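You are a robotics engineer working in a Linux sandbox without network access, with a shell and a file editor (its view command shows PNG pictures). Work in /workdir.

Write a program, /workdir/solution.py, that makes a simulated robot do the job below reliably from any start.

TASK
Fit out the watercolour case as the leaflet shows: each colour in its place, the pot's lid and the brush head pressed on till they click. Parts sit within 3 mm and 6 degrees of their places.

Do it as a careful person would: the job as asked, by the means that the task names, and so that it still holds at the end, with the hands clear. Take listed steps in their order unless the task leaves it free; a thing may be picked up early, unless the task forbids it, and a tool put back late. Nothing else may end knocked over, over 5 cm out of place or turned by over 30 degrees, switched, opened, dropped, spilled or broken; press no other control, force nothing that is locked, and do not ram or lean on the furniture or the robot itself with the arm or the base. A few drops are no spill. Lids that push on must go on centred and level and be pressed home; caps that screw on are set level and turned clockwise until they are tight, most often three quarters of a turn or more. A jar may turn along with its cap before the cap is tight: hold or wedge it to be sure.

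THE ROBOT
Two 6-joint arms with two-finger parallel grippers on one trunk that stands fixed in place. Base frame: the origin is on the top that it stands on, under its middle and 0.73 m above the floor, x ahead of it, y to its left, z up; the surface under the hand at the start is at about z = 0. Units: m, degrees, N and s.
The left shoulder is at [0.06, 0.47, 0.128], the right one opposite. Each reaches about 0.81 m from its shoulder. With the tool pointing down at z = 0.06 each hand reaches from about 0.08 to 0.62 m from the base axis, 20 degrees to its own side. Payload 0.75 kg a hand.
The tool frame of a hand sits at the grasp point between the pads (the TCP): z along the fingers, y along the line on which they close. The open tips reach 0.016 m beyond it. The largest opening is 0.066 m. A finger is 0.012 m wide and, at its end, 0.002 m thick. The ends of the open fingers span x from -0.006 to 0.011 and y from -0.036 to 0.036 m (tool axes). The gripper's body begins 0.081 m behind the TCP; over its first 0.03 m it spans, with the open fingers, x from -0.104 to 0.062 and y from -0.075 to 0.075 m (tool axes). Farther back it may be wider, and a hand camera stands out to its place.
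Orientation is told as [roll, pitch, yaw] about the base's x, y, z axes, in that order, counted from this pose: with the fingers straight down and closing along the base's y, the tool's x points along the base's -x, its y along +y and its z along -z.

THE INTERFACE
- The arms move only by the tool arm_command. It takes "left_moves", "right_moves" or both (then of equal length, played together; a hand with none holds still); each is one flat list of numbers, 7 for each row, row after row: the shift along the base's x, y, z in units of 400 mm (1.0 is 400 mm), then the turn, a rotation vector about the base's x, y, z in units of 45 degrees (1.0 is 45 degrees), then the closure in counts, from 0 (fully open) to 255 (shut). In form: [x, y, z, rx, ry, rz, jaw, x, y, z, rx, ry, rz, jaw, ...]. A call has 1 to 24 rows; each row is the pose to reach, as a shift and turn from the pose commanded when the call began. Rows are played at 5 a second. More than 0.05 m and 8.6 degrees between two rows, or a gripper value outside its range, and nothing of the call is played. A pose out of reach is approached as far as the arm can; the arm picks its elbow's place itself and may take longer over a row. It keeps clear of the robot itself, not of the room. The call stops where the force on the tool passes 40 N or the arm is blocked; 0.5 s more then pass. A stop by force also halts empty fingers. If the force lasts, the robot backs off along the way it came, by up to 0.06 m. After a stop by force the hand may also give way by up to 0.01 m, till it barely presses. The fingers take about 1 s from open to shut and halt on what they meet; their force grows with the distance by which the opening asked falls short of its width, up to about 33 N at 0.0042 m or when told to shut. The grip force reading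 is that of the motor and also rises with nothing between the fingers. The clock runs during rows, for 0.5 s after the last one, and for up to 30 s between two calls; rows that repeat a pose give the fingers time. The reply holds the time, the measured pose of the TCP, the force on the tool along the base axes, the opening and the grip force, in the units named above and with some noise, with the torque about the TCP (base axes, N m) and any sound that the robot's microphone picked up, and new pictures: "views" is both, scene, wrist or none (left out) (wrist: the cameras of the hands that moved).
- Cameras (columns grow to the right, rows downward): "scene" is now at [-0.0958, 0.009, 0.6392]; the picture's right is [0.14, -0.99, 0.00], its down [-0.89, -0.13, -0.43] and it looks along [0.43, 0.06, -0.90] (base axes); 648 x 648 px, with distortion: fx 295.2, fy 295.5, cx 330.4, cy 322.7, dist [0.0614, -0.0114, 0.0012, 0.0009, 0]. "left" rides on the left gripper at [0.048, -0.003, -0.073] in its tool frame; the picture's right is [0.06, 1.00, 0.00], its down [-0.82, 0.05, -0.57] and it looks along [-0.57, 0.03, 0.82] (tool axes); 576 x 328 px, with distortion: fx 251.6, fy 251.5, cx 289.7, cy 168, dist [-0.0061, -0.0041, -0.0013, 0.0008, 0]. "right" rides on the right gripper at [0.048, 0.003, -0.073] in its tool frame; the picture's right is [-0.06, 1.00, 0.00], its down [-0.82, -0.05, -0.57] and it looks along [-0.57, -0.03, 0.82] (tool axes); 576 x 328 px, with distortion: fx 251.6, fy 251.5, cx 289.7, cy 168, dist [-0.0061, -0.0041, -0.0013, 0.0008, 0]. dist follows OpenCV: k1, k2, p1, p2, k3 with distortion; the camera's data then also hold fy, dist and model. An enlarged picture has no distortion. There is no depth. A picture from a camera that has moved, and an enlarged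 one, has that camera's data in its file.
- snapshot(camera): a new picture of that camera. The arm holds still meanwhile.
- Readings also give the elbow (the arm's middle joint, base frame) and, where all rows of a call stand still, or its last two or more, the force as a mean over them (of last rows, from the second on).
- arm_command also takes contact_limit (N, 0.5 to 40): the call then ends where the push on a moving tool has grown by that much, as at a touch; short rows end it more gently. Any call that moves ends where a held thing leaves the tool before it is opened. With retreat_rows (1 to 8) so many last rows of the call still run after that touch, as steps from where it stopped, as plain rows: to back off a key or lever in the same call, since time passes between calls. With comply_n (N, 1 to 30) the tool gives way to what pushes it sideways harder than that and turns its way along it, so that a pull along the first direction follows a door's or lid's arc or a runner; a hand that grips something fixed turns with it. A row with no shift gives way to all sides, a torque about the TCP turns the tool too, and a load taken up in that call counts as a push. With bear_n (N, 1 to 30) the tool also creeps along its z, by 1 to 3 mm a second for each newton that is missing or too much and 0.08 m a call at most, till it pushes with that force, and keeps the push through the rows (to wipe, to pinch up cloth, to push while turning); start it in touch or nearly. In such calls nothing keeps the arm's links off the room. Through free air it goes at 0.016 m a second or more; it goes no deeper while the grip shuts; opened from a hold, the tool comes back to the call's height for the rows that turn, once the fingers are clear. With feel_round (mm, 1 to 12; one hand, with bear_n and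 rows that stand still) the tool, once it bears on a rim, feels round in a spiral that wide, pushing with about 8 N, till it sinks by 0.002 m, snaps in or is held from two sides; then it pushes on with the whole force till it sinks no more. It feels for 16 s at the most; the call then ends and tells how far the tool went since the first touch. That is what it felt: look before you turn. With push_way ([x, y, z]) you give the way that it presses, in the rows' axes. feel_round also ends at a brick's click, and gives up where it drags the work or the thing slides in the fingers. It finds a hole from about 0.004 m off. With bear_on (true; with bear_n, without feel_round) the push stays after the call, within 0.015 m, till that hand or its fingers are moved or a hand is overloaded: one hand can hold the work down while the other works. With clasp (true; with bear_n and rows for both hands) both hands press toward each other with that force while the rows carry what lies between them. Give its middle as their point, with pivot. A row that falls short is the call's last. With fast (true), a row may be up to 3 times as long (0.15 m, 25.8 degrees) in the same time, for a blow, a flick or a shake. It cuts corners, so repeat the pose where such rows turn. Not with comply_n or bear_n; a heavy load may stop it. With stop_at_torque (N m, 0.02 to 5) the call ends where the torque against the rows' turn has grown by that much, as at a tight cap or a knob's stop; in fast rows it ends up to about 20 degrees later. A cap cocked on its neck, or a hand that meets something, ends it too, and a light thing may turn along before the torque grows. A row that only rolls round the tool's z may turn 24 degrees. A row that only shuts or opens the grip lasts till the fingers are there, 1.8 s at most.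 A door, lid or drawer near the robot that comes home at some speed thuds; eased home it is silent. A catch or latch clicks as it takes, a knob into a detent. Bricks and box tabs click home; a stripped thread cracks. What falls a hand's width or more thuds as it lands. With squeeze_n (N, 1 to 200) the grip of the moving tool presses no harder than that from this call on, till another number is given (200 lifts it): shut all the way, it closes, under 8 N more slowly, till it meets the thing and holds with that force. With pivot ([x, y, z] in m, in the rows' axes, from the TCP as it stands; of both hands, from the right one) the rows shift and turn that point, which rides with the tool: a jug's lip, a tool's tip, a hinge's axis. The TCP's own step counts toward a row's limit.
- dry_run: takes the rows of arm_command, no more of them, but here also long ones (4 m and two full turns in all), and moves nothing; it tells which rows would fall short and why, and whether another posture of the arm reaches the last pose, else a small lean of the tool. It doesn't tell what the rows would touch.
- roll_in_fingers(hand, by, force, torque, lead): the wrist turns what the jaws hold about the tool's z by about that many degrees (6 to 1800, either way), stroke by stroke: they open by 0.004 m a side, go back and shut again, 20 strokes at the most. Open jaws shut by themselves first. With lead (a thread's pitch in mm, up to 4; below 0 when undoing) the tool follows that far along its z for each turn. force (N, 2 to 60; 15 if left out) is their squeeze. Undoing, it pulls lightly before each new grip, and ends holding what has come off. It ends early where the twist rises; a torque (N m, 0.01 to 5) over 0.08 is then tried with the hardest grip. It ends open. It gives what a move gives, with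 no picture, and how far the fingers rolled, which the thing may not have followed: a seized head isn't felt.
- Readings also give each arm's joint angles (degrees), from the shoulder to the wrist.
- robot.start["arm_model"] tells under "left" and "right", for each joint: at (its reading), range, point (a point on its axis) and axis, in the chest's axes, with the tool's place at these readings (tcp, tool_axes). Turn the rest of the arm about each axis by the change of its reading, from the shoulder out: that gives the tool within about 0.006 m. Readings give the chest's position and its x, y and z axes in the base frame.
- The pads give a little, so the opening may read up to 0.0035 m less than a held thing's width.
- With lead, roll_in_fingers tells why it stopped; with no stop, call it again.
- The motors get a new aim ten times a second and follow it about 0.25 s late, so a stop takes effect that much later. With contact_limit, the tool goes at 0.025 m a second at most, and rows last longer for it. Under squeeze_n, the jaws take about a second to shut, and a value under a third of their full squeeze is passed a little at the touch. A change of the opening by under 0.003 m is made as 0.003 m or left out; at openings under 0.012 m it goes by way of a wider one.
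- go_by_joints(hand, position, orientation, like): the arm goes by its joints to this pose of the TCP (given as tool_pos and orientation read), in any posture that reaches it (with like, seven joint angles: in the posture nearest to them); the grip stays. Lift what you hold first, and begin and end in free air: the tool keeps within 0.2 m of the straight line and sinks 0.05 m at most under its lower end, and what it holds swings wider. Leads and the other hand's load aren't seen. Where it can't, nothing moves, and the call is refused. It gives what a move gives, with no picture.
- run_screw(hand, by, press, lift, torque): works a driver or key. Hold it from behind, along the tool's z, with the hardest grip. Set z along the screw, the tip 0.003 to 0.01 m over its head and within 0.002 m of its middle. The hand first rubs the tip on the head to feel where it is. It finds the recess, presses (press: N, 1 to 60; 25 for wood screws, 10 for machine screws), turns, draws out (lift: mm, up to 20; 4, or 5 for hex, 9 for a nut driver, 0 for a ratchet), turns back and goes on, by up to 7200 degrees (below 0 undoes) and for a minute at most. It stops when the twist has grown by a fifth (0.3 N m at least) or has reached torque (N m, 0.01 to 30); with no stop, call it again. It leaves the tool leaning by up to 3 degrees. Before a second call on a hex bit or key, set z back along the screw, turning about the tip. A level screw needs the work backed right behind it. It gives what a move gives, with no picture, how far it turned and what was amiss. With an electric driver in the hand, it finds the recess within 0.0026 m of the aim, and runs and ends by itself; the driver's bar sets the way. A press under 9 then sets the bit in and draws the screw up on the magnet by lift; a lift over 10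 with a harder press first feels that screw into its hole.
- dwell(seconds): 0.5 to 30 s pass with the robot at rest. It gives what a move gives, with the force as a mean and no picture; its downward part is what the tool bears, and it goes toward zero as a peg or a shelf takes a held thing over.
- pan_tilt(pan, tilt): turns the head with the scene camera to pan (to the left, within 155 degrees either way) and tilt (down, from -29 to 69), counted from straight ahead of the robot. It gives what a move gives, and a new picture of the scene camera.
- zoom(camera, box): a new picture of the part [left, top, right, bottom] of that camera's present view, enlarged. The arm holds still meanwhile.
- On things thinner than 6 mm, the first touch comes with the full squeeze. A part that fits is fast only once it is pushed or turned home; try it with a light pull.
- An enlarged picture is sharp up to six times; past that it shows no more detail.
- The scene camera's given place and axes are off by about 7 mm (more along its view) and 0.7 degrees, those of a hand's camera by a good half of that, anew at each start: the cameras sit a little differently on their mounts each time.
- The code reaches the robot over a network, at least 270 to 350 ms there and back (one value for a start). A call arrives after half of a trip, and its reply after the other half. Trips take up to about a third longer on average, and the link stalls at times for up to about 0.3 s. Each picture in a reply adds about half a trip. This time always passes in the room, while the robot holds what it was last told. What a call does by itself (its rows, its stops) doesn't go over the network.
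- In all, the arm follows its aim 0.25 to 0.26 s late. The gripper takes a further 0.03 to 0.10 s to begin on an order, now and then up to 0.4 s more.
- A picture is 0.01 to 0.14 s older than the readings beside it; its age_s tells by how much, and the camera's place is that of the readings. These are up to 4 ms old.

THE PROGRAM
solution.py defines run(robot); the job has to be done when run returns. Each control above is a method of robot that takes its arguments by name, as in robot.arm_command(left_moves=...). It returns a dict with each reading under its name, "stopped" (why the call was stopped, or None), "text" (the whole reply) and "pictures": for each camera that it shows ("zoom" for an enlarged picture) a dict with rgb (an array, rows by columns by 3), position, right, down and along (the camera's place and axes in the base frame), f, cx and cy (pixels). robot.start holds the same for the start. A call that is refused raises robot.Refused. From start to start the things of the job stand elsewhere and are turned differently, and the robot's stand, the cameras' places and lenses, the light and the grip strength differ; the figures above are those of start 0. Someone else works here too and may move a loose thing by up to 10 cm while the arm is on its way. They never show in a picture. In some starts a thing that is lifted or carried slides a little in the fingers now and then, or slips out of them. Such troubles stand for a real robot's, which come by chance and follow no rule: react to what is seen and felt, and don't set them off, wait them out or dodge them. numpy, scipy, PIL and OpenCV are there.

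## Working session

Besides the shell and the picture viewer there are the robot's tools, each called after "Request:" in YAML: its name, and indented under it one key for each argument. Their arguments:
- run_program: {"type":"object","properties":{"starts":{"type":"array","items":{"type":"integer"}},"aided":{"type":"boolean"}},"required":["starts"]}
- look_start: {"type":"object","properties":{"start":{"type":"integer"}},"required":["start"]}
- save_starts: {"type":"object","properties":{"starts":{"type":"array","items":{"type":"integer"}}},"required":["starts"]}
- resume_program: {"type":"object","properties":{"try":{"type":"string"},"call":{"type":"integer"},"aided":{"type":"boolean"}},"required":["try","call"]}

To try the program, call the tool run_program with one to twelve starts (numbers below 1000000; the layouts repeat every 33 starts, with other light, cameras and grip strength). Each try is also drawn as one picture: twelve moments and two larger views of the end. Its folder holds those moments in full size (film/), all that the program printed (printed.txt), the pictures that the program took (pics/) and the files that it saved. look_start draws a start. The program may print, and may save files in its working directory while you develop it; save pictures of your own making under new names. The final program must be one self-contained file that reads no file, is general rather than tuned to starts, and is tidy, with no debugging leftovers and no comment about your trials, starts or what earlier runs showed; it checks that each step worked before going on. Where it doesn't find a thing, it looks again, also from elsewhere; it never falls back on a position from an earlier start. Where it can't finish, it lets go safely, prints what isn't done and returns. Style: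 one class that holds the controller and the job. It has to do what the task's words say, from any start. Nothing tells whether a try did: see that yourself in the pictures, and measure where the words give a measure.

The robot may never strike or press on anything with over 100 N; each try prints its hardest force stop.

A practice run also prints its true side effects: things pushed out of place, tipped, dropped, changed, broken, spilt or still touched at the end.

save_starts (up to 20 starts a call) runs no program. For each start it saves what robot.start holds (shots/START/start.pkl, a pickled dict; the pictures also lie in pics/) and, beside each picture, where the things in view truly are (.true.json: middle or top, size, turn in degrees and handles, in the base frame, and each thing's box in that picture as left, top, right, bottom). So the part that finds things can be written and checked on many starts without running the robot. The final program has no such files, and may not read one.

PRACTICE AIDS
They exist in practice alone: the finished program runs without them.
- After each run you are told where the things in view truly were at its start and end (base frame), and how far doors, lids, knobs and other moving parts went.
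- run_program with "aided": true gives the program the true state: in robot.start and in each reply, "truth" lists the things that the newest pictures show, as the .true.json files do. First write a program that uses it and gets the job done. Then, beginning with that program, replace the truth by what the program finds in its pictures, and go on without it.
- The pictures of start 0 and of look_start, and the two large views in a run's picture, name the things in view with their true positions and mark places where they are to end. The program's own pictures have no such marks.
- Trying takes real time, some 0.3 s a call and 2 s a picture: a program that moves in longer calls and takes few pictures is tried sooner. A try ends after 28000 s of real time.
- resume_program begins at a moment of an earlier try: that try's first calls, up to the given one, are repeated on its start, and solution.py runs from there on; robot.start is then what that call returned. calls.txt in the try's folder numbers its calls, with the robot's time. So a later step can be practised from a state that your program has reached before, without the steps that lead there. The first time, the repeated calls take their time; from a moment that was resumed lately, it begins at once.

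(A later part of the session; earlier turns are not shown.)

```bash
cd /workdir && wc -l src/*.py && cat build.sh && cat src/a_geom.py src/b_shapes.py
```

```text
  154 src/a_geom.py
  216 src/b_shapes.py
  288 src/c_vision.py
   90 src/d_gripper.py
  234 src/e_job.py
  213 src/f_detect.py
  102 src/g_plan.py
   60 src/h_calibrate.py
  240 src/i_handle.py
  139 src/j_run.py
    3 src/z_run.py
 1739 total
#!/bin/bash
cd /workdir; cat src/[a-z]_*.py > main.py
"""Fits out the watercolour case with two arms, a scene camera and two hand cameras.

Every part has an edge model that is searched for and fitted in enlarged pictures. Cameras and
arms are calibrated on the case. A part is measured just before it is gripped, again in the hand
together with its place, and once more after it is let go. Lengths are in mm, angles in radians.
"""
from types import SimpleNamespace

import cv2
import numpy as np
from numpy.lib.stride_tricks import sliding_window_view
from scipy.optimize import least_squares, linear_sum_assignment
from scipy.spatial.transform import Rotation

DEG = np.pi / 180
X, Y, Z = np.eye(3)


# ---------------------------------------------------------------- rigid motions

def unit(v):
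    return v / (np.linalg.norm(v, axis=-1, keepdims=True) + 1e-12)


def rigid(rotation=np.eye(3), place=np.zeros(3)):
    """Poses (4 x 4) from rotation matrices and places; leading axes broadcast."""
    lead = np.broadcast_shapes(np.shape(rotation)[:-2], np.shape(place)[:-1])
    pose = np.zeros(lead + (4, 4))
    pose[..., :3, :3], pose[..., :3, 3], pose[..., 3, 3] = rotation, place, 1
    return pose


def shift(place):
    return rigid(place=place)


def turn(axis, angle=1.0):
    """Poses turned by the rotation vectors axis * angle."""
    vector = np.asarray(axis, float) * np.asarray(angle, float)[..., None]
    matrices = Rotation.from_rotvec(vector.reshape(-1, 3)).as_matrix()
    return rigid(matrices.reshape(vector.shape + (3,)))


def inverse(pose):
    back = np.swapaxes(pose[..., :3, :3], -1, -2)
    return rigid(back, -(back @ pose[..., :3, 3:])[..., 0])


def spin(pose, vectors):
    return vectors @ np.swapaxes(pose[..., :3, :3], -1, -2)


def carry(pose, points):
    return spin(pose, points) + pose[..., None, :3, 3]


def nudged(pose, step):
    """The pose shifted by step[:3] and turned about its own origin by step[3:], in outer axes."""
    return rigid(turn(step[3:])[:3, :3] @ pose[:3, :3], pose[:3, 3] + step[:3])


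def gap(pose, base):
    """The step that nudges base into pose."""
    rotation = Rotation.from_matrix(pose[:3, :3] @ base[:3, :3].T)
    return np.r_[pose[:3, 3] - base[:3, 3], rotation.as_rotvec()]


def angle_between(a, b):
    return np.arccos(np.clip((unit(a) * unit(b)).sum(-1), -1, 1))


def lies_flat(pose):
    """Whether one of the pose's axes is upright."""
    return np.abs(pose[..., 2, :3]).max(-1) > np.cos(2 * DEG)


def levelled(pose, axis=None):
    """The pose turned the shortest way till one of its axes, by default the nearest, is upright."""
    if axis is None:
        nearest = np.abs(pose[2, :3]).argmax()
        axis = np.eye(3)[nearest] * np.sign(pose[2, nearest])
    up = spin(pose, axis)
    return nudged(pose, np.r_[0, 0, 0, unit(np.cross(up, Z) + 1e-9 * X) * angle_between(up, Z)])


def all_pairs(first, second):
    """Every pose of first followed by every pose of second."""
    return (first.reshape(-1, 1, 4, 4) @ second.reshape(1, -1, 4, 4)).reshape(-1, 4, 4)


def grid(*axes):
    return np.stack(np.meshgrid(*axes, indexing="ij"), -1).reshape(-1, len(axes)).astype(float)


# ---------------------------------------------------------------- arm kinematics

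def arm_links(model, chest):
    """Link sizes and joint ranges from the robot's arm model, for joints about z, y, y, z, y, z."""
    moving = [0, 1, 3, 4, 5, 6]
    points, axes = 1000 * np.array(model["point"])[moving], np.array(model["axis"])[moving]
    fore = points[4] - points[2]
    hand = 1000 * np.array(model["tcp"]) - points[4]
    signs = np.sign([axes[0, 2], 1, 1, axes[3] @ fore, 1, axes[5] @ hand])
    upper = points[2] - points[1]
    pitch = DEG * model["at"][1]
    upper_lean = np.arcsin(upper @ np.cross(axes[1], Z) / np.linalg.norm(upper)) - pitch
    return SimpleNamespace(
        shoulder=1000 * np.array(chest) + points[1], upper=np.linalg.norm(upper),
        upper_lean=upper_lean, fore=np.linalg.norm(fore), hand=np.linalg.norm(hand),
        limits=np.sort(DEG * np.array(model["range"])[moving] * signs[:, None]))


def forward(links, q):
    """Tool poses for joint angles q (..., 6)."""
    q = np.moveaxis(np.asarray(q, float), -1, 0)
    waist = turn(Z, q[0])
    upper, fore = waist @ turn(Y, q[1] + links.upper_lean), waist @ turn(Y, q[1] + q[2])
    tool = fore @ turn(Z, q[3]) @ turn(Y, q[4]) @ turn(Z, q[5])
    tool[..., :3, 3] = (links.shoulder + links.upper * upper[..., :3, 2]
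                        + links.fore * fore[..., :3, 2] + links.hand * tool[..., :3, 2])
    return tool


def backward(links, tool):
    """Joint angles with the elbow up and the wrist bent down; out of reach the arm is straight."""
    x, y, z = np.moveaxis(tool[..., :3, 3] - links.hand * tool[..., :3, 2] - links.shoulder, -1, 0)
    waist, out = np.arctan2(y, x), np.hypot(x, y)
    span, slope = np.hypot(out, z), np.arctan2(out, z)
    a, b = links.upper, links.fore
    upper = slope - np.arccos(np.clip((a * a + span ** 2 - b * b) / (2 * a * span), -1, 1))
    fore = slope + np.arccos(np.clip((b * b + span ** 2 - a * a) / (2 * b * span), -1, 1))
    w = turn(Y, -fore) @ turn(Z, -waist) @ tool
    shoulder = upper - links.upper_lean
    return np.stack([waist, shoulder, fore - shoulder, np.arctan2(w[..., 1, 2], w[..., 0, 2]),
                     np.arccos(np.clip(w[..., 2, 2], -1, 1)),
                     np.arctan2(w[..., 2, 1], -w[..., 2, 0])], -1)


def lead(q, heading):
    """How far the aims must lie ahead of the soft joints: for weight, and for friction."""
    upper, fore = np.sin(q[1]), np.sin(q[1] + q[2])
    sag = np.array([0, 1.05 * upper + 0.78 * fore, 0.6 * fore, 0, 0, 0])
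    friction = np.array([0.27, 0.27 + 0.36 * abs(sag[1]), 0.42, 0.11, 0.11, 0.33])
    return DEG * (friction * heading - sag)


def thrifty_step(slopes, error):
    """A joint step against a weighted error; as every move scatters, it moves few joints."""
    slopes[:3, 5] = 0
    choices = slopes * grid(*[(0, 1)] * 6)[1:, None]
    steps = np.linalg.pinv(choices, 1e-9) @ error
    scatter = choices * DEG * np.array([0.09, 0.12, 0.16, 0.08, 0.1, 0.12])
    return steps[np.argmin(((steps @ slopes.T - error) ** 2).sum(1) + (scatter ** 2).sum((1, 2)))]


# ---------------------------------------------------------------- edge models
# A row of an edge table: point, direction, the normals of the two faces that meet there, radius
# of rounding, side and slope (for the outline of a round wall), weight, and polarity (1 where
# the inside of a loop is known to be darker).

def edge_rows(points, direction, faces, radius=0, side=0, slope=0, weight=1, polarity=0):
    vectors = [np.broadcast_to(v, points.shape) for v in (points, direction, *faces)]
    numbers = [np.broadcast_to(n, len(points)) for n in (radius, side, slope, weight, polarity)]
    return np.column_stack(vectors + numbers).astype(float)


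def meeting_faces(kind, out):
    return {"flat": (Z, Z), "top": (Z, out), "foot": (-Z, out), "floor": (-out, -out)}[kind]


def line(a, b, count, faces=(Z, Z), **traits):
    a, b = np.array(a, float), np.array(b, float)
    along = (np.arange(count) + 0.9) / (count + 0.8)
    return edge_rows(a + along[:, None] * (b - a), unit(b - a), faces, **traits)


def frame(centre, size, counts, kind="flat", **traits):
    """A level rectangle, run through anticlockwise."""
    corners = centre + np.array([[-1, -1, 0], [1, -1, 0], [1, 1, 0], [-1, 1, 0]]) * [*size, 0] / 2
    return np.vstack([line(corners[i], corners[(i + 1) % 4], counts[i % 2],
                           meeting_faces(kind, out), **traits)
                      for i, out in enumerate((-Y, X, Y, -X))])


def ring(centre, diameter, count, kind="flat", **traits):
    out = turn(Z, (np.arange(count) + 0.5) * 2 * np.pi / count)[:, :3, 0]
    return edge_rows(centre + out * diameter / 2, np.cross(Z, out), meeting_faces(kind, out),
                     **traits)


def cuboid(size, counts, radius=0, foot=0):
    """The edges of a box, rounded by radius; at the foot, shade hides that much more of it."""
    x, y, z = np.array(size) - 2 * radius
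    uprights = [line((a * x / 2, b * y / 2, radius), (a * x / 2, b * y / 2, radius + z), counts[2],
                     (a * X, b * Y), radius=radius) for a in (1, -1) for b in (1, -1)]
    return np.vstack([frame((radius + z) * Z, (x, y), counts, "top", radius=radius),
                      frame((radius + foot) * Z, (x, y), counts, "foot", radius=radius), *uprights])


def wall(profile, count):
    """Both outlines of a round wall with this profile of (height, diameter) pairs."""
    rows, along = [], (np.arange(count) + 0.7) / (count + 0.4)
    for (z0, d0), (z1, d1) in zip(profile, profile[1:]):
        rows += [edge_rows(np.outer(z0 + along * (z1 - z0), Z), Z, (Z, Z), side=side,
                           radius=(d0 + along * (d1 - d0)) / 2, slope=(d1 - d0) / (z1 - z0) / 2)
                 for side in (1, -1)]
    return np.vstack(rows)


def pocket(centre, size, depth, counts):
    """Rim and floor of a rectangular hollow or, if size is one number, of a round one."""
    loop = ring if np.isscalar(size) else frame
    return np.vstack([loop(np.array(centre, float), size, counts),
                      loop(centre - depth * Z, size, counts, "floor", weight=0.7)])


def outline(edges, eye):
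    """Points, directions and weights (0 if unseen) of the edges for eyes in the model's frame."""
    point, direction, face_a, face_b = (edges[:, i:i + 3] for i in (0, 3, 6, 9))
    radius, side, slope, weight = edges[:, 12:16].T
    sight = eye[..., None, :] - point
    ray = unit(sight)
    facing_a, facing_b = (ray * face_a).sum(-1), (ray * face_b).sum(-1)
    crease = np.minimum(facing_a, facing_b) > 0
    middle, grazing = unit(face_a + face_b), unit(np.cross(direction, ray))
    grazing *= np.sign((grazing * middle).sum(-1))[..., None]
    out = np.where(crease[..., None], middle, grazing)
    slant = np.where(crease, np.minimum(1, 3 * np.minimum(facing_a, facing_b)), 1)
    seen = (weight * slant * np.linalg.norm(np.cross(direction, ray), axis=-1)
            * (np.maximum(facing_a, facing_b) > 0) * np.where(crease & (radius > 0), 0.2, 1))
    direction = np.broadcast_to(direction, out.shape).copy()
    k = side != 0
    if k.any():
        level = sight[..., k, :] * [1, 1, 0]
        cos = (slope[k] * sight[..., k, 2] + radius[k]) / (np.linalg.norm(level, axis=-1) + 1e-9)
        cos = np.clip(cos, -1, 1)[..., None]
        out[..., k, :] = unit(level) * cos + np.cross(Z, unit(level)) * side[k, None] * np.sqrt(1 - cos ** 2)
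        direction[..., k, :] = Z + slope[k, None] * out[..., k, :]
        seen[..., k] = weight[k] * (np.abs(cos[..., 0]) < 0.9)
    return point + radius[:, None] * out, direction, seen


def patch(centre, u, v, colour):
    """A row of a skin table: a face's middle, its half sides, and its colour (white is 1)."""
    return np.r_[centre, u, v, np.broadcast_to(colour, 3)]


def box_skin(size, inset, colour, top_colour):
    half, rows = np.array(size) / 2, []
    for i, sign in grid(range(3), (1, -1)).astype(int):
        u, v = (np.eye(3)[(i + k) % 3] * (half - inset) for k in (1, 2))
        rows.append(patch(half[2] * Z + sign * np.eye(3)[i] * half, u, sign * v,
                          top_colour if i == 2 and sign > 0 else colour))
    return rows


def round_skin(low, high, diameter, colour):
    return [patch((low + high) / 2 * Z + out * diameter / 2, np.cross(Z, out) * diameter / 16,
                  (high - low) / 2 * Z, colour)
            for out in turn(Z, np.arange(12) * np.pi / 6)[:, :3, 0]]


def shape(name, size, edges, skin=np.zeros((0, 12)), is_round=False, leans=((0, 1),), grip=0,
          sure=0.6, squeeze=200):
    """A model whose origin is the middle of its bounding box; its tables start from its foot.

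    leans lists the ways it is looked for: (degrees off upright, number of directions). It is
    gripped on its axis, grip above its middle, and counts as found from a score of sure on.
    """
    edges, skin, half = np.vstack(edges), np.array(skin, float), np.array(size) / 2
    edges[:, 2] -= half[2]
    skin[:, 2] -= half[2]
    hull = grid(*[np.linspace(-1, 1, 3 + int(h / 4)) for h in half])
    hull = hull[np.abs(hull).max(1) == 1]
    if is_round:
        hull[:, :2] = unit(hull[:, :2]) * np.abs(hull[:, :2]).max(1, keepdims=True)
    return SimpleNamespace(name=name, half=half, edges=edges, skin=skin, hull=hull * half,
                           is_round=is_round, leans=leans, grip=grip, sure=sure, squeeze=squeeze)


def attitudes(model, cell):
    """Turned poses to look for a model in, so close together that one fits within about a cell."""
    steps = int(np.pi * np.linalg.norm(model.half[:2 + model.is_round]) / cell / 1.9) + 1
    poses = []
    for degrees, count in model.leans:
        leaning = turn(turn(Z, np.arange(count) * np.pi / count)[:, :3, 0], DEG * degrees)
        yaws = 2 * steps if 0 < degrees < 180 else 1 if model.is_round else steps
        poses.append(all_pairs(turn(Z, np.arange(yaws) * np.pi / steps), leaning))
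    return np.concatenate(poses)


PAINTS = {"yellow": (0.95, 0.80, 0.12), "orange": (0.94, 0.45, 0.14), "red": (0.81, 0.21, 0.19),
          "pink": (0.92, 0.46, 0.65), "purple": (0.41, 0.24, 0.59), "blue": (0.17, 0.29, 0.70),
          "teal": (0.14, 0.60, 0.60), "green": (0.23, 0.55, 0.20), "beige": (0.85, 0.71, 0.52),
          "brown": (0.41, 0.25, 0.17), "grey": (0.55, 0.57, 0.60), "black": (0.18, 0.19, 0.19)}
ANY_PAINT, WOOD, SLATE = -1, np.array([0.55, 0.39, 0.295]), np.array([0.41, 0.47, 0.49])
CELL_PITCH, CELL_DEPTH = 26.0, 4.5

BOARD = shape("board", (320, 820, 12), [frame(12 * Z, (320, 820), (10, 24))])
CASE = shape("case", (189.8, 271.5, 22), [
    cuboid((189.8, 271.5, 22), (20, 28, 1)),
    pocket((60.8, 38.2, 22), (40, 168.6), 4.2, (6, 22)),
    pocket((0.7, 38.2, 22), (40, 168.6), 4.2, (6, 22)),
    pocket((-57.7, 88.5, 22), 51.6, 6.2, 28),
    pocket((-57.8, 12.1, 22), (34.2, 52.3), 7, (6, 9)),
    pocket((52.7, -92.5, 22), 43.1, 11.5, 28),
    ring((-42.6, -92.6, 22), 12.6, 14),
    frame((-77.6, -85.6, 22), (14.3, 50.5), (3, 8))])
PAN = shape("pan", (20, 31, 14), [
    cuboid((20, 31, 13.4), (6, 9, 4), radius=1.2, foot=0.4),
    frame(13.8 * Z, (17.8, 28.7), (6, 9), polarity=1)],
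    box_skin((20, 31, 14), 2.4, 1.08, ANY_PAINT),
    leans=((0, 1), (16, 4), (32, 6), (48, 6), (68, 4), (90, 2), (120, 2), (180, 1)), grip=0.5)
CARRIER = shape("carrier", (166, 38, 12), [
    cuboid((166, 38, 12), (28, 8, 2)),
    *[pocket(((i - 2.5) * CELL_PITCH, 0, 12), (21.6, 32.8), CELL_DEPTH, (3, 4)) for i in range(6)]],
    leans=((0, 1), (4.5, 2), (9, 4), (14, 4), (22, 1)), grip=0.5)
DISH = shape("dish", (50, 50, 18), [
    ring(18 * Z, 50, 32, "top"), pocket((0, 0, 18), 43.9, 14, 32), ring(0 * Z, 50, 32, "foot"),
    wall([(0, 50), (18, 50)], 3)],
    [patch(4 * Z, 8 * X, 8 * Y, 0.95), *round_skin(3, 15, 50, 1)],
    True, ((0, 1), (12, 1), (24, 1), (36, 1)))
BLOCK = shape("block", (50, 32, 22), [cuboid((50, 32, 22), (12, 8, 5), radius=3.1)],
              box_skin((50, 32, 22), 4, (0.6, 0.8, 0.92), (0.5, 0.75, 0.92)),
              leans=((0, 1), (14, 4), (28, 6), (42, 4), (90, 2)), sure=0.48, squeeze=4)
POT = shape("pot", (42, 42, 47.5), [
    ring(47.5 * Z, 35, 28, "top"), ring(47.5 * Z, 31, 28, polarity=1),
    ring(2 * Z, 38, 28, "foot", radius=2), wall([(3, 42), (33, 42)], 8)],
    round_skin(5, 30, 42, 1),
    True, ((0, 1), (10, 1), (20, 1), (30, 1), (40, 1), (75, 1), (90, 1), (105, 1)))
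LID = shape("lid", (41, 41, 12), [
    ring(11 * Z, 39, 36, "top", radius=1), ring(0 * Z, 41, 36, "foot"),
    wall([(0, 41), (11, 41)], 3)],
    [patch(12 * Z, 12.5 * X, 12.5 * Y, (0.26, 0.42, 0.8))],
    True, ((0, 1), (14, 1), (28, 1), (42, 1)), grip=-2, sure=0.5)
HANDLE = shape("handle", (12, 12, 81), [
    wall([(0, 12), (70, 12)], 16), ring(70 * Z, 12, 14, "top"), ring(0 * Z, 12, 12, "foot"),
    wall([(71, 6), (80, 6)], 3), ring(81 * Z, 3.8, 6, "top")],
    round_skin(18, 66, 11, (0.75, 0.56, 0.12)), True, ((0, 1), (5, 1), (90, 1)), grip=14, sure=0.45)
HEAD = shape("head", (12, 12, 57.6), [
    wall([(0, 12), (17.6, 12), (32.7, 7.7)], 5), ring(0 * Z, 12, 24, "foot"),
    ring(32.5 * Z, 7.8, 12, "foot"), wall([(32.7, 7.7), (38.7, 8.4), (44.7, 7), (50.7, 4.4), (57.6, 0.6)], 2)],
    [*round_skin(3, 24, 10, 0.2), *round_skin(36, 48, 6, (0.66, 0.47, 0.35))],
    True, ((0, 1), (90, 1)), grip=-21)
STAND = shape("stand", (40, 40, 15.5), [cuboid((40, 40, 15.5), (8, 8, 2)), ring(15.5 * Z, 14, 12)],
              [patch(15.5 * Z + 14 * out, 3 * out, 17 * np.cross(Z, out), (0.88, 0.75, 0.55))
               for out in (X, Y, -X, -Y)], sure=0.42)

PARTS = STAND, HEAD, HANDLE, POT, LID, DISH, BLOCK, CARRIER, PAN


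def leaflet(case):
    """The places in the leaflet's order: a part sinks by depth into the seat on its base, with some play."""
    def place(name, model, base, x, y, depth, play, yaw=0, snaps=False, paint=None):
        top = (base.shape.half[2] + model.half[2] - depth) * Z
        return SimpleNamespace(name=name, shape=model, base=base, depth=depth, play=play, snaps=snaps,
                               paint=paint, thing=None, clicked=False, tries=0,
                               seat=shift(top + [x, y, 0]) @ turn(Z, DEG * yaw))

    root = SimpleNamespace(shape=CASE, thing=case)
    carriers = [place(row + " carrier", CARRIER, root, x, 38.2, 4.2, 1.1, 90)
                for row, x in (("far", 60.8), ("near", 0.7))]
    pans = [place(name, PAN, carriers[i // 6], (2.5 - i % 6) * CELL_PITCH, 0, CELL_DEPTH, 0.8, paint=i)
            for i, name in enumerate(PAINTS)]
    pot = place("pot", POT, root, 52.7, -92.5, 11.5, 0.55)
    handle = place("brush handle", HANDLE, root, -42.6, -92.6, 16.4, 0.3)
    return [*carriers, *pans, place("dish", DISH, root, -57.7, 88.5, 6.2, 0.8),
            place("block", BLOCK, root, -57.8, 12.1, 6.5, 1.1, 90), pot,
            place("lid", LID, pot, 0, 0, 8.4, 0.6, snaps=True), handle,
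            place("brush head", HEAD, handle, 0, 0, 11, 0.4, snaps=True)]
```

```bash
cd /workdir && cat src/c_vision.py
```

```text
# ---------------------------------------------------------------- pictures

def camera_pose(picture):
    axes = np.column_stack([picture["right"], picture["down"], picture["along"]])
    return rigid(Rotation.from_matrix(axes).as_matrix(), 1000 * np.array(picture["position"]))


def make_view(picture, pose):
    rgb = np.asarray(picture["rgb"], np.float32)
    return SimpleNamespace(rgb=rgb, smooth=cv2.GaussianBlur(rgb, (0, 0), 0.7), pose=pose,
                           f=picture["f"], centre=np.array([picture["cx"], picture["cy"]]),
                           free=np.ones(rgb.shape[:2], np.uint8), white=None, shade=0)


def project(view, points):
    local = (points - view.pose[:3, 3]) @ view.pose[:3, :3]
    return view.f * local[..., :2] / np.maximum(local[..., 2:], 1) + view.centre


def sample(image, pixels):
    flat = pixels.reshape(-1, 2).astype(np.float32)
    padded = np.resize(flat, (len(flat) // 256 + 1, 256, 2))
    values = cv2.remap(image, padded, None, cv2.INTER_LINEAR, borderMode=cv2.BORDER_REPLICATE)
    return values.reshape(-1, 3)[:len(flat)].reshape(pixels.shape[:-1] + (3,))


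def in_sight(view, pixels):
    height, width = view.free.shape
    column, row = np.moveaxis(np.clip(pixels, 0, [width - 1, height - 1]).astype(int), -1, 0)
    inside = (column > 2) & (row > 2) & (column < width - 3) & (row < height - 3)
    return inside & (view.free[row, column] > 0)


def covered(points, eye, things):
    """Which points lie in or behind any of these things."""
    hidden = np.zeros(points.shape[:-1], bool)
    for thing in things:
        to_thing, half = inverse(thing.pose), thing.shape.half + [0.4, 0.4, -0.3]
        start = spin(to_thing, points) + to_thing[:3, 3]
        way = spin(to_thing, eye - points) + 1e-9
        ends = (-half - start) / way, (half - start) / way
        enter, leave = np.minimum(*ends).max(-1), np.maximum(*ends).min(-1)
        if thing.shape.is_round:
            nearest = -(start * way)[..., :2].sum(-1) / (way[..., :2] ** 2).sum(-1)
            closest = start + way * np.clip(nearest, np.maximum(enter, 0), leave)[..., None]
            leave = np.where(np.hypot(closest[..., 0], closest[..., 1]) < half[0], leave, -1)
        hidden |= np.maximum(enter, 0) < np.minimum(leave, 1)
    return hidden


def visible_edges(view, thing, others):
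    """World points, pixels, picture normals, weights and polarities of the edges in sight."""
    eye = view.pose[:3, 3]
    points, directions, weights = outline(thing.shape.edges, (inverse(thing.pose) @ view.pose)[:3, 3])
    points, directions = carry(thing.pose, points), spin(thing.pose, directions)
    pixels = project(view, points)
    tangents = unit(project(view, points + 0.1 * directions) - pixels)
    keep = (weights > 0) & in_sight(view, pixels)
    keep[keep] = ~covered(points[keep], eye, [other for other in others if other is not thing])
    normals = tangents[:, ::-1] * [-1, 1]
    return SimpleNamespace(points=points[keep], pixels=pixels[keep], normals=normals[keep],
                           weights=weights[keep], polarity=thing.shape.edges[keep, 16],
                           rows=keep, share=weights[keep].sum() / max(weights.sum(), 1e-9))


def seek_edges(view, edges, reach):
    """Offset along its normal (pixels) and strength of the picture's edge nearest to each point."""
    steps = np.arange(-reach - 2, reach + 3)
    normals = edges.normals[:, None, None]
    patch = (edges.pixels[:, None, None] + normals * steps[:, None, None]
             + normals[..., ::-1] * [1, -1] * np.array([-2, -0.7, 0.7, 2])[:, None])
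    profile = sample(view.smooth, patch).mean(2)
    change = (profile[:, 2:] - profile[:, :-2]) / 2
    strength = np.sqrt((change ** 2).mean(2))
    before, here, after = strength[:, :-2], strength[:, 1:-1], strength[:, 2:]
    peak = (here >= before) & (here > after)
    merit = peak * here / (here + 3) * np.exp(-0.5 * (steps[2:-2] / (0.6 * reach)) ** 2)
    merit *= np.where(change[:, 1:-1].sum(2) * edges.polarity[:, None] < 0, 0.3, 1)
    best = np.arange(len(merit)), merit.argmax(1)
    bend = np.minimum(before[best] - 2 * here[best] + after[best], -1e-6)
    offset = steps[2:-2][best[1]] + np.clip(0.5 * (before[best] - after[best]) / bend, -0.5, 0.5)
    return offset, here[best] * peak[best]


def pixels_per_mm(view, place):
    return view.f / max((place - view.pose[:3, 3]) @ view.pose[:3, 2], 1)


def leeway(lengths, degrees, axes=np.eye(4)):
    """Weights of a pose's prior, from the expected errors along and about the given axes."""
    spread = np.r_[np.broadcast_to(lengths, 3), DEG * np.broadcast_to(degrees, 3)]
    return np.kron(np.eye(2), axes[:3, :3].T) / spread[:, None]


def fit(view, priors, others=(), camera=None, reaches=(4, 3, 2, 2)):
    """Moves things, and the camera if it has a prior, till their edges lie on the picture's.

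    priors is a list of (thing, leeway); a thing whose leeway is None stays. Each thing gets
    .match, the share of its visible edges that were found, and .share, the share in sight.
    Returns the summed weight of the edges found.
    """
    things = [thing for thing, _ in priors]
    loose = [(item, prior, item.pose) for item, prior in [*priors, (view, camera)]
             if prior is not None]
    for reach in reaches:
        slopes, offsets, weights = [], [], []
        for thing in things:
            edges = visible_edges(view, thing, others)
            offset, strength = seek_edges(view, edges, reach)
            local = (edges.points - view.pose[:3, 3]) @ view.pose[:3, :3]
            pull = np.column_stack([edges.normals, -(edges.normals * local[:, :2]).sum(1) / local[:, 2]])
            pull = spin(view.pose, pull * view.f / local[:, 2:])
            slopes.append(np.hstack([
                np.hstack([pull, np.cross(edges.points - item.pose[:3, 3], pull)])
                * ((item is thing) - (item is view)) for item, _, _ in loose]))
            offsets.append(offset)
            weights.append(edges.weights * strength ** 2 / (strength ** 2 + 2))
        slopes, offsets, weights = np.vstack(slopes), np.hstack(offsets), np.hstack(weights)
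        held = np.zeros((slopes.shape[1],) * 2)
        for i, (_, prior, _) in enumerate(loose):
            held[6 * i:6 * i + 6, 6 * i:6 * i + 6] = prior.T @ prior
        drift = np.hstack([gap(item.pose, start) for item, _, start in loose])
        step = np.zeros(len(drift))
        for scale in (0.5 * reach, 0.3 * reach, 0.2 * reach, 0.2 * reach):
            robust = slopes.T * weights / (1 + ((offsets - slopes @ step) / scale) ** 2)
            step = np.linalg.solve(robust @ slopes + held, robust @ offsets - held @ drift)
        for i, (item, _, _) in enumerate(loose):
            item.pose = nudged(item.pose, step[6 * i:6 * i + 6])
    evidence = 0
    for thing in things:
        edges = visible_edges(view, thing, others)
        tolerance = 0.6 + 0.12 * pixels_per_mm(view, thing.pose[:3, 3])
        offset, strength = seek_edges(view, edges, 2)
        found = np.exp(-0.5 * (offset / tolerance) ** 2) * np.sqrt(strength ** 2 / (strength ** 2 + 9))
        dx, dy = (edges.pixels - project(view, thing.pose[:3, 3])).T
        sector = (np.arctan2(dy, dx) * 4 / np.pi + 4).astype(int)
        totals, hits = (np.bincount(sector, edges.weights * part) + 1e-9 for part in (1, found))
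        all_round = np.exp(totals @ np.log(0.04 + 0.96 * hits / totals) / (totals.sum() + 1e-9))
        thing.match = all_round * totals.sum() / (totals.sum() + 0.06 * thing.shape.edges[:, 15].sum())
        thing.share = edges.share
        evidence += hits.sum()
    return evidence


def fit_best(view, item, starts, priors, others=(), camera=None):
    """Fits with an item (a thing or the view) at each of several starts, and keeps the best."""
    items = [view] + [thing for thing, _ in priors]
    prior = next(prior for other, prior in [*priors, (view, camera)] if other is item)
    expected, poses, results = item.pose, [other.pose for other in items], []
    for start in starts:
        for other, pose in zip(items, poses):
            other.pose = start if other is item else pose
        evidence = fit(view, priors, others, camera, (5, 4, 3, 2, 2))
        surprise = np.log1p(np.sum((prior @ gap(item.pose, expected)) ** 2) / 4)
        results.append((evidence - 3 * surprise, [dict(vars(other)) for other in items]))
    for other, state in zip(items, max(results, key=lambda result: result[0])[1]):
        vars(other).update(state)


def colour_fit(view, model, poses, others=()):
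    """How well (0 to 1) the picture has the model's colours at each pose."""
    eye, skin = view.pose[:3, 3], model.skin
    if not len(skin):
        return np.ones(len(poses))
    spots = skin[:, None, :3] + grid(*[np.linspace(-1, 1, 4)] * 2) @ skin[:, 3:9].reshape(-1, 2, 3)
    points = carry(poses, spots.reshape(-1, 3)).reshape(-1, *spots.shape)
    normals = spin(poses, np.cross(skin[:, 3:6], skin[:, 6:9]))
    pixels = project(view, points)
    facing = (unit(eye - points) * unit(normals)[:, :, None]).sum(-1)
    weights = ((facing - 0.2).clip(0) * np.linalg.norm(normals, axis=-1, keepdims=True)
               * in_sight(view, pixels) * ~covered(points, eye, others))
    painted = skin[:, 9:] == ANY_PAINT
    paints = np.array(list(PAINTS.values()))[:len(PAINTS) if painted.any() else 1]
    colours = np.where(painted, paints[:, None], skin[:, 9:])[:, None, :, None]
    seen = sample(view.smooth, pixels) / view.white
    level = (seen * unit(colours)).sum(-1)
    hue_error = np.sqrt(((seen ** 2).sum(-1) - level ** 2).clip(0)) / (0.05 + 0.06 * level)
    upness, full = unit(normals)[..., 2:].clip(0), np.linalg.norm(colours, axis=-1)
    mean = (level * weights).sum(-1, keepdims=True) / (weights.sum(-1, keepdims=True) + 1e-9)
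    mean = np.clip(mean, (0.25 + 0.45 * upness ** 2) * (1 - view.shade) * full, 1.4 * full)
    evenness = np.maximum(upness, painted[:, :1]) * (1 - 2 * view.shade)
    level_error = (level - mean) / (0.04 + mean * (0.3 - 0.22 * evenness))
    agreement = 1 / (1 + (hue_error ** 2 + level_error ** 2) ** 2 / 4)
    shares = weights / (weights.sum((1, 2), keepdims=True) + 1e-3)
    telling = (5 * shares[:, painted[:, 0]].sum((1, 2)) + ~painted.any() + view.shade).clip(0, 1)
    return (0.78 + 0.22 * telling) * (agreement * shares).sum((2, 3)).max(0)


def paint_misfits(view, pan, others):
    """How much worse than the best each paint, and lastly white, fits a pan's top; 0 if it is hidden."""
    eye, place, upness = view.pose[:3, 3], pan.pose[:3, 3], max(pan.pose[2, 2], 0)
    points = carry(pan.pose, grid(np.linspace(-6, 6, 5), np.linspace(-11, 11, 7), [7]))
    pixels = project(view, points)
    shown = in_sight(view, pixels) & ~covered(points, eye, [o for o in others if o is not pan])
    if shown.sum() < 6 or unit(eye - place) @ pan.pose[:3, 2] * pixels_per_mm(view, place) < 0.5:
        return np.zeros(len(PAINTS) + 1)
    tint = np.median(sample(view.smooth, pixels[shown]), 0) / view.white + 1e-3
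    sheens = np.array([0, 0.02 + 0.15 * view.shade])[:, None, None]
    paints = (0.55 + 0.5 * upness) * np.array([*PAINTS.values(), (1, 1, 1)]) + sheens
    hue_error = (tint / tint.sum() - paints / paints.sum(2, keepdims=True)) / 0.03
    level_error = np.log(tint.sum() / paints.sum(2)) / (0.5 - 0.25 * upness + 0.3 * view.shade)
    misfits = np.log1p((hue_error ** 2).sum(2) + level_error ** 2).min(0)
    return misfits - misfits.min()


def edge_maps(view, plane, cells, cell):
    """Edge strength (0 to 1) in eight directions on a square grid of a plane, 2 * cells + 1 wide."""
    fine = max(1, round(cell * pixels_per_mm(view, plane[:3, 3]) / 1.2))
    pitch, width = cell / fine, 2 * cells * fine + 1
    on_plane = np.array([[pitch, 0, -cells * cell], [0, pitch, -cells * cell], [0, 0, 0], [0, 0, 1]])
    lens = np.array([[view.f, 0, view.centre[0]], [0, view.f, view.centre[1]], [0, 0, 1]])
    warp = lens @ (inverse(view.pose) @ plane @ on_plane)[:3]
    image, free = (cv2.warpPerspective(source, warp, (width, width),
                                       flags=cv2.INTER_LINEAR | cv2.WARP_INVERSE_MAP)
                   for source in (view.smooth, view.free))
    free = cv2.erode(free, np.ones((5, 5), np.uint8))
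    dx, dy = cv2.Sobel(image, -1, 1, 0, scale=1 / 8), cv2.Sobel(image, -1, 0, 1, scale=1 / 8)
    mean = np.full((1, 3), 1 / 3, np.float32)
    xx, xy, yy = (cv2.blur(cv2.transform(a, mean), (3, 3)) for a in (dx * dx, dx * dy, dy * dy))
    maps = []
    for angle in np.arange(8) * np.pi / 8:
        cos, sin = float(np.cos(angle)), float(np.sin(angle))
        along = np.maximum(xx * cos ** 2 + 2 * xy * cos * sin + yy * sin ** 2, 0)
        clear = np.maximum(np.sqrt(np.maximum(xx + yy - along, 0)) - 1.3 * np.sqrt(along), 0)
        strength = np.where(free > 0, clear / (clear + 1.5), np.float32(0.2))
        maps.append(cv2.GaussianBlur(strength, (0, 0), 0.45 * fine)[::fine, ::fine])
    return np.array(maps)


def search(view, edges, poses, plane, extent, cell, count=48):
    """Slides each pose within a plane, by up to extent either way, and scores its edges.

    Returns the best score at each shift, the number of the pose that has it, and the shifts.
    """
    points, directions, weights = outline(edges, (inverse(poses) @ view.pose)[:, :3, 3])
    points, directions = carry(poses, points), spin(poses, directions)
    total = np.cumsum(weights + 1e-9, axis=1)
    marks = (np.arange(count) + 0.5) / count * total[:, -1:]
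    chosen = np.arange(len(poses))[:, None], (total[:, None] < marks[..., None]).sum(2)
    source = (inverse(plane) @ view.pose)[:3, 3]
    spots = []
    for p in points[chosen], points[chosen] + 0.1 * directions[chosen]:
        ray = carry(inverse(plane), p) - source
        spots.append((source - ray * source[2] / ray[..., 2:])[..., :2] / cell)
    tangent = spots[1] - spots[0]
    sector = np.round(np.arctan2(tangent[..., 1], tangent[..., 0]) * 8 / np.pi).astype(int) % 8
    spot, slide = np.clip(np.round(spots[0]), -250, 250).astype(int), int(np.ceil(extent / cell))
    margin = np.abs(spot).max()
    maps = (1000 * edge_maps(view, plane, slide + margin, cell)).astype(np.uint16)
    span = 2 * slide + 1
    windows = sliding_window_view(maps, (span, span), axis=(1, 2))
    scores = np.array([windows[k, s[:, 1] + margin, s[:, 0] + margin].sum(0, dtype=np.uint16)
                       for k, s in zip(sector, spot)])
    steps = cell * np.arange(-slide, slide + 1)
    shifts = steps[None, :, None] * plane[:3, 0] + steps[:, None, None] * plane[:3, 1]
    evidence = total[:, -1] / (total[:, -1] + 0.06 * edges[:, 15].sum())
    return scores * (evidence / (900 * count)).astype(np.float32)[:, None, None], shifts


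def matches(view, thing, extent, turns=((0, 0, 0),), depths=(0,), others=(), count=1):
    """The best poses of a thing when moved across and along the line of sight, and by turns (degrees)."""
    edges = visible_edges(view, thing, others)
    if len(edges.points) < 8:
        return thing.pose[None]
    middle = edges.points.mean(0)
    ray = unit(middle - view.pose[:3, 3])
    across = unit(np.cross(view.pose[:3, 1], ray))
    plane = rigid(np.column_stack([across, np.cross(ray, across), ray]), middle)
    poses = all_pairs(shift(middle + np.outer(depths, ray)), turn(turns, DEG) @ shift(-middle) @ thing.pose)
    cell = max(1.2 / pixels_per_mm(view, middle), extent / 30)
    scores, shifts = search(view, thing.shape.edges[edges.rows], poses, plane, extent, cell, 64)
    best = scores.max(0)
    peaks = np.argwhere(best == cv2.dilate(best, np.ones((5, 5))))
    peaks = peaks[np.argsort(-best[tuple(peaks.T)])[:count]]
    return np.array([shift(shifts[i, j]) @ poses[scores[:, i, j].argmax()] for i, j in peaks])


def best_of(things):
    return max(things, key=lambda thing: thing.score)


def is_likely(thing):
    return thing.score > thing.shape.sure - 0.16


def apart(thing, other):
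    return np.linalg.norm((thing.pose - other.pose)[:3, 3])
```

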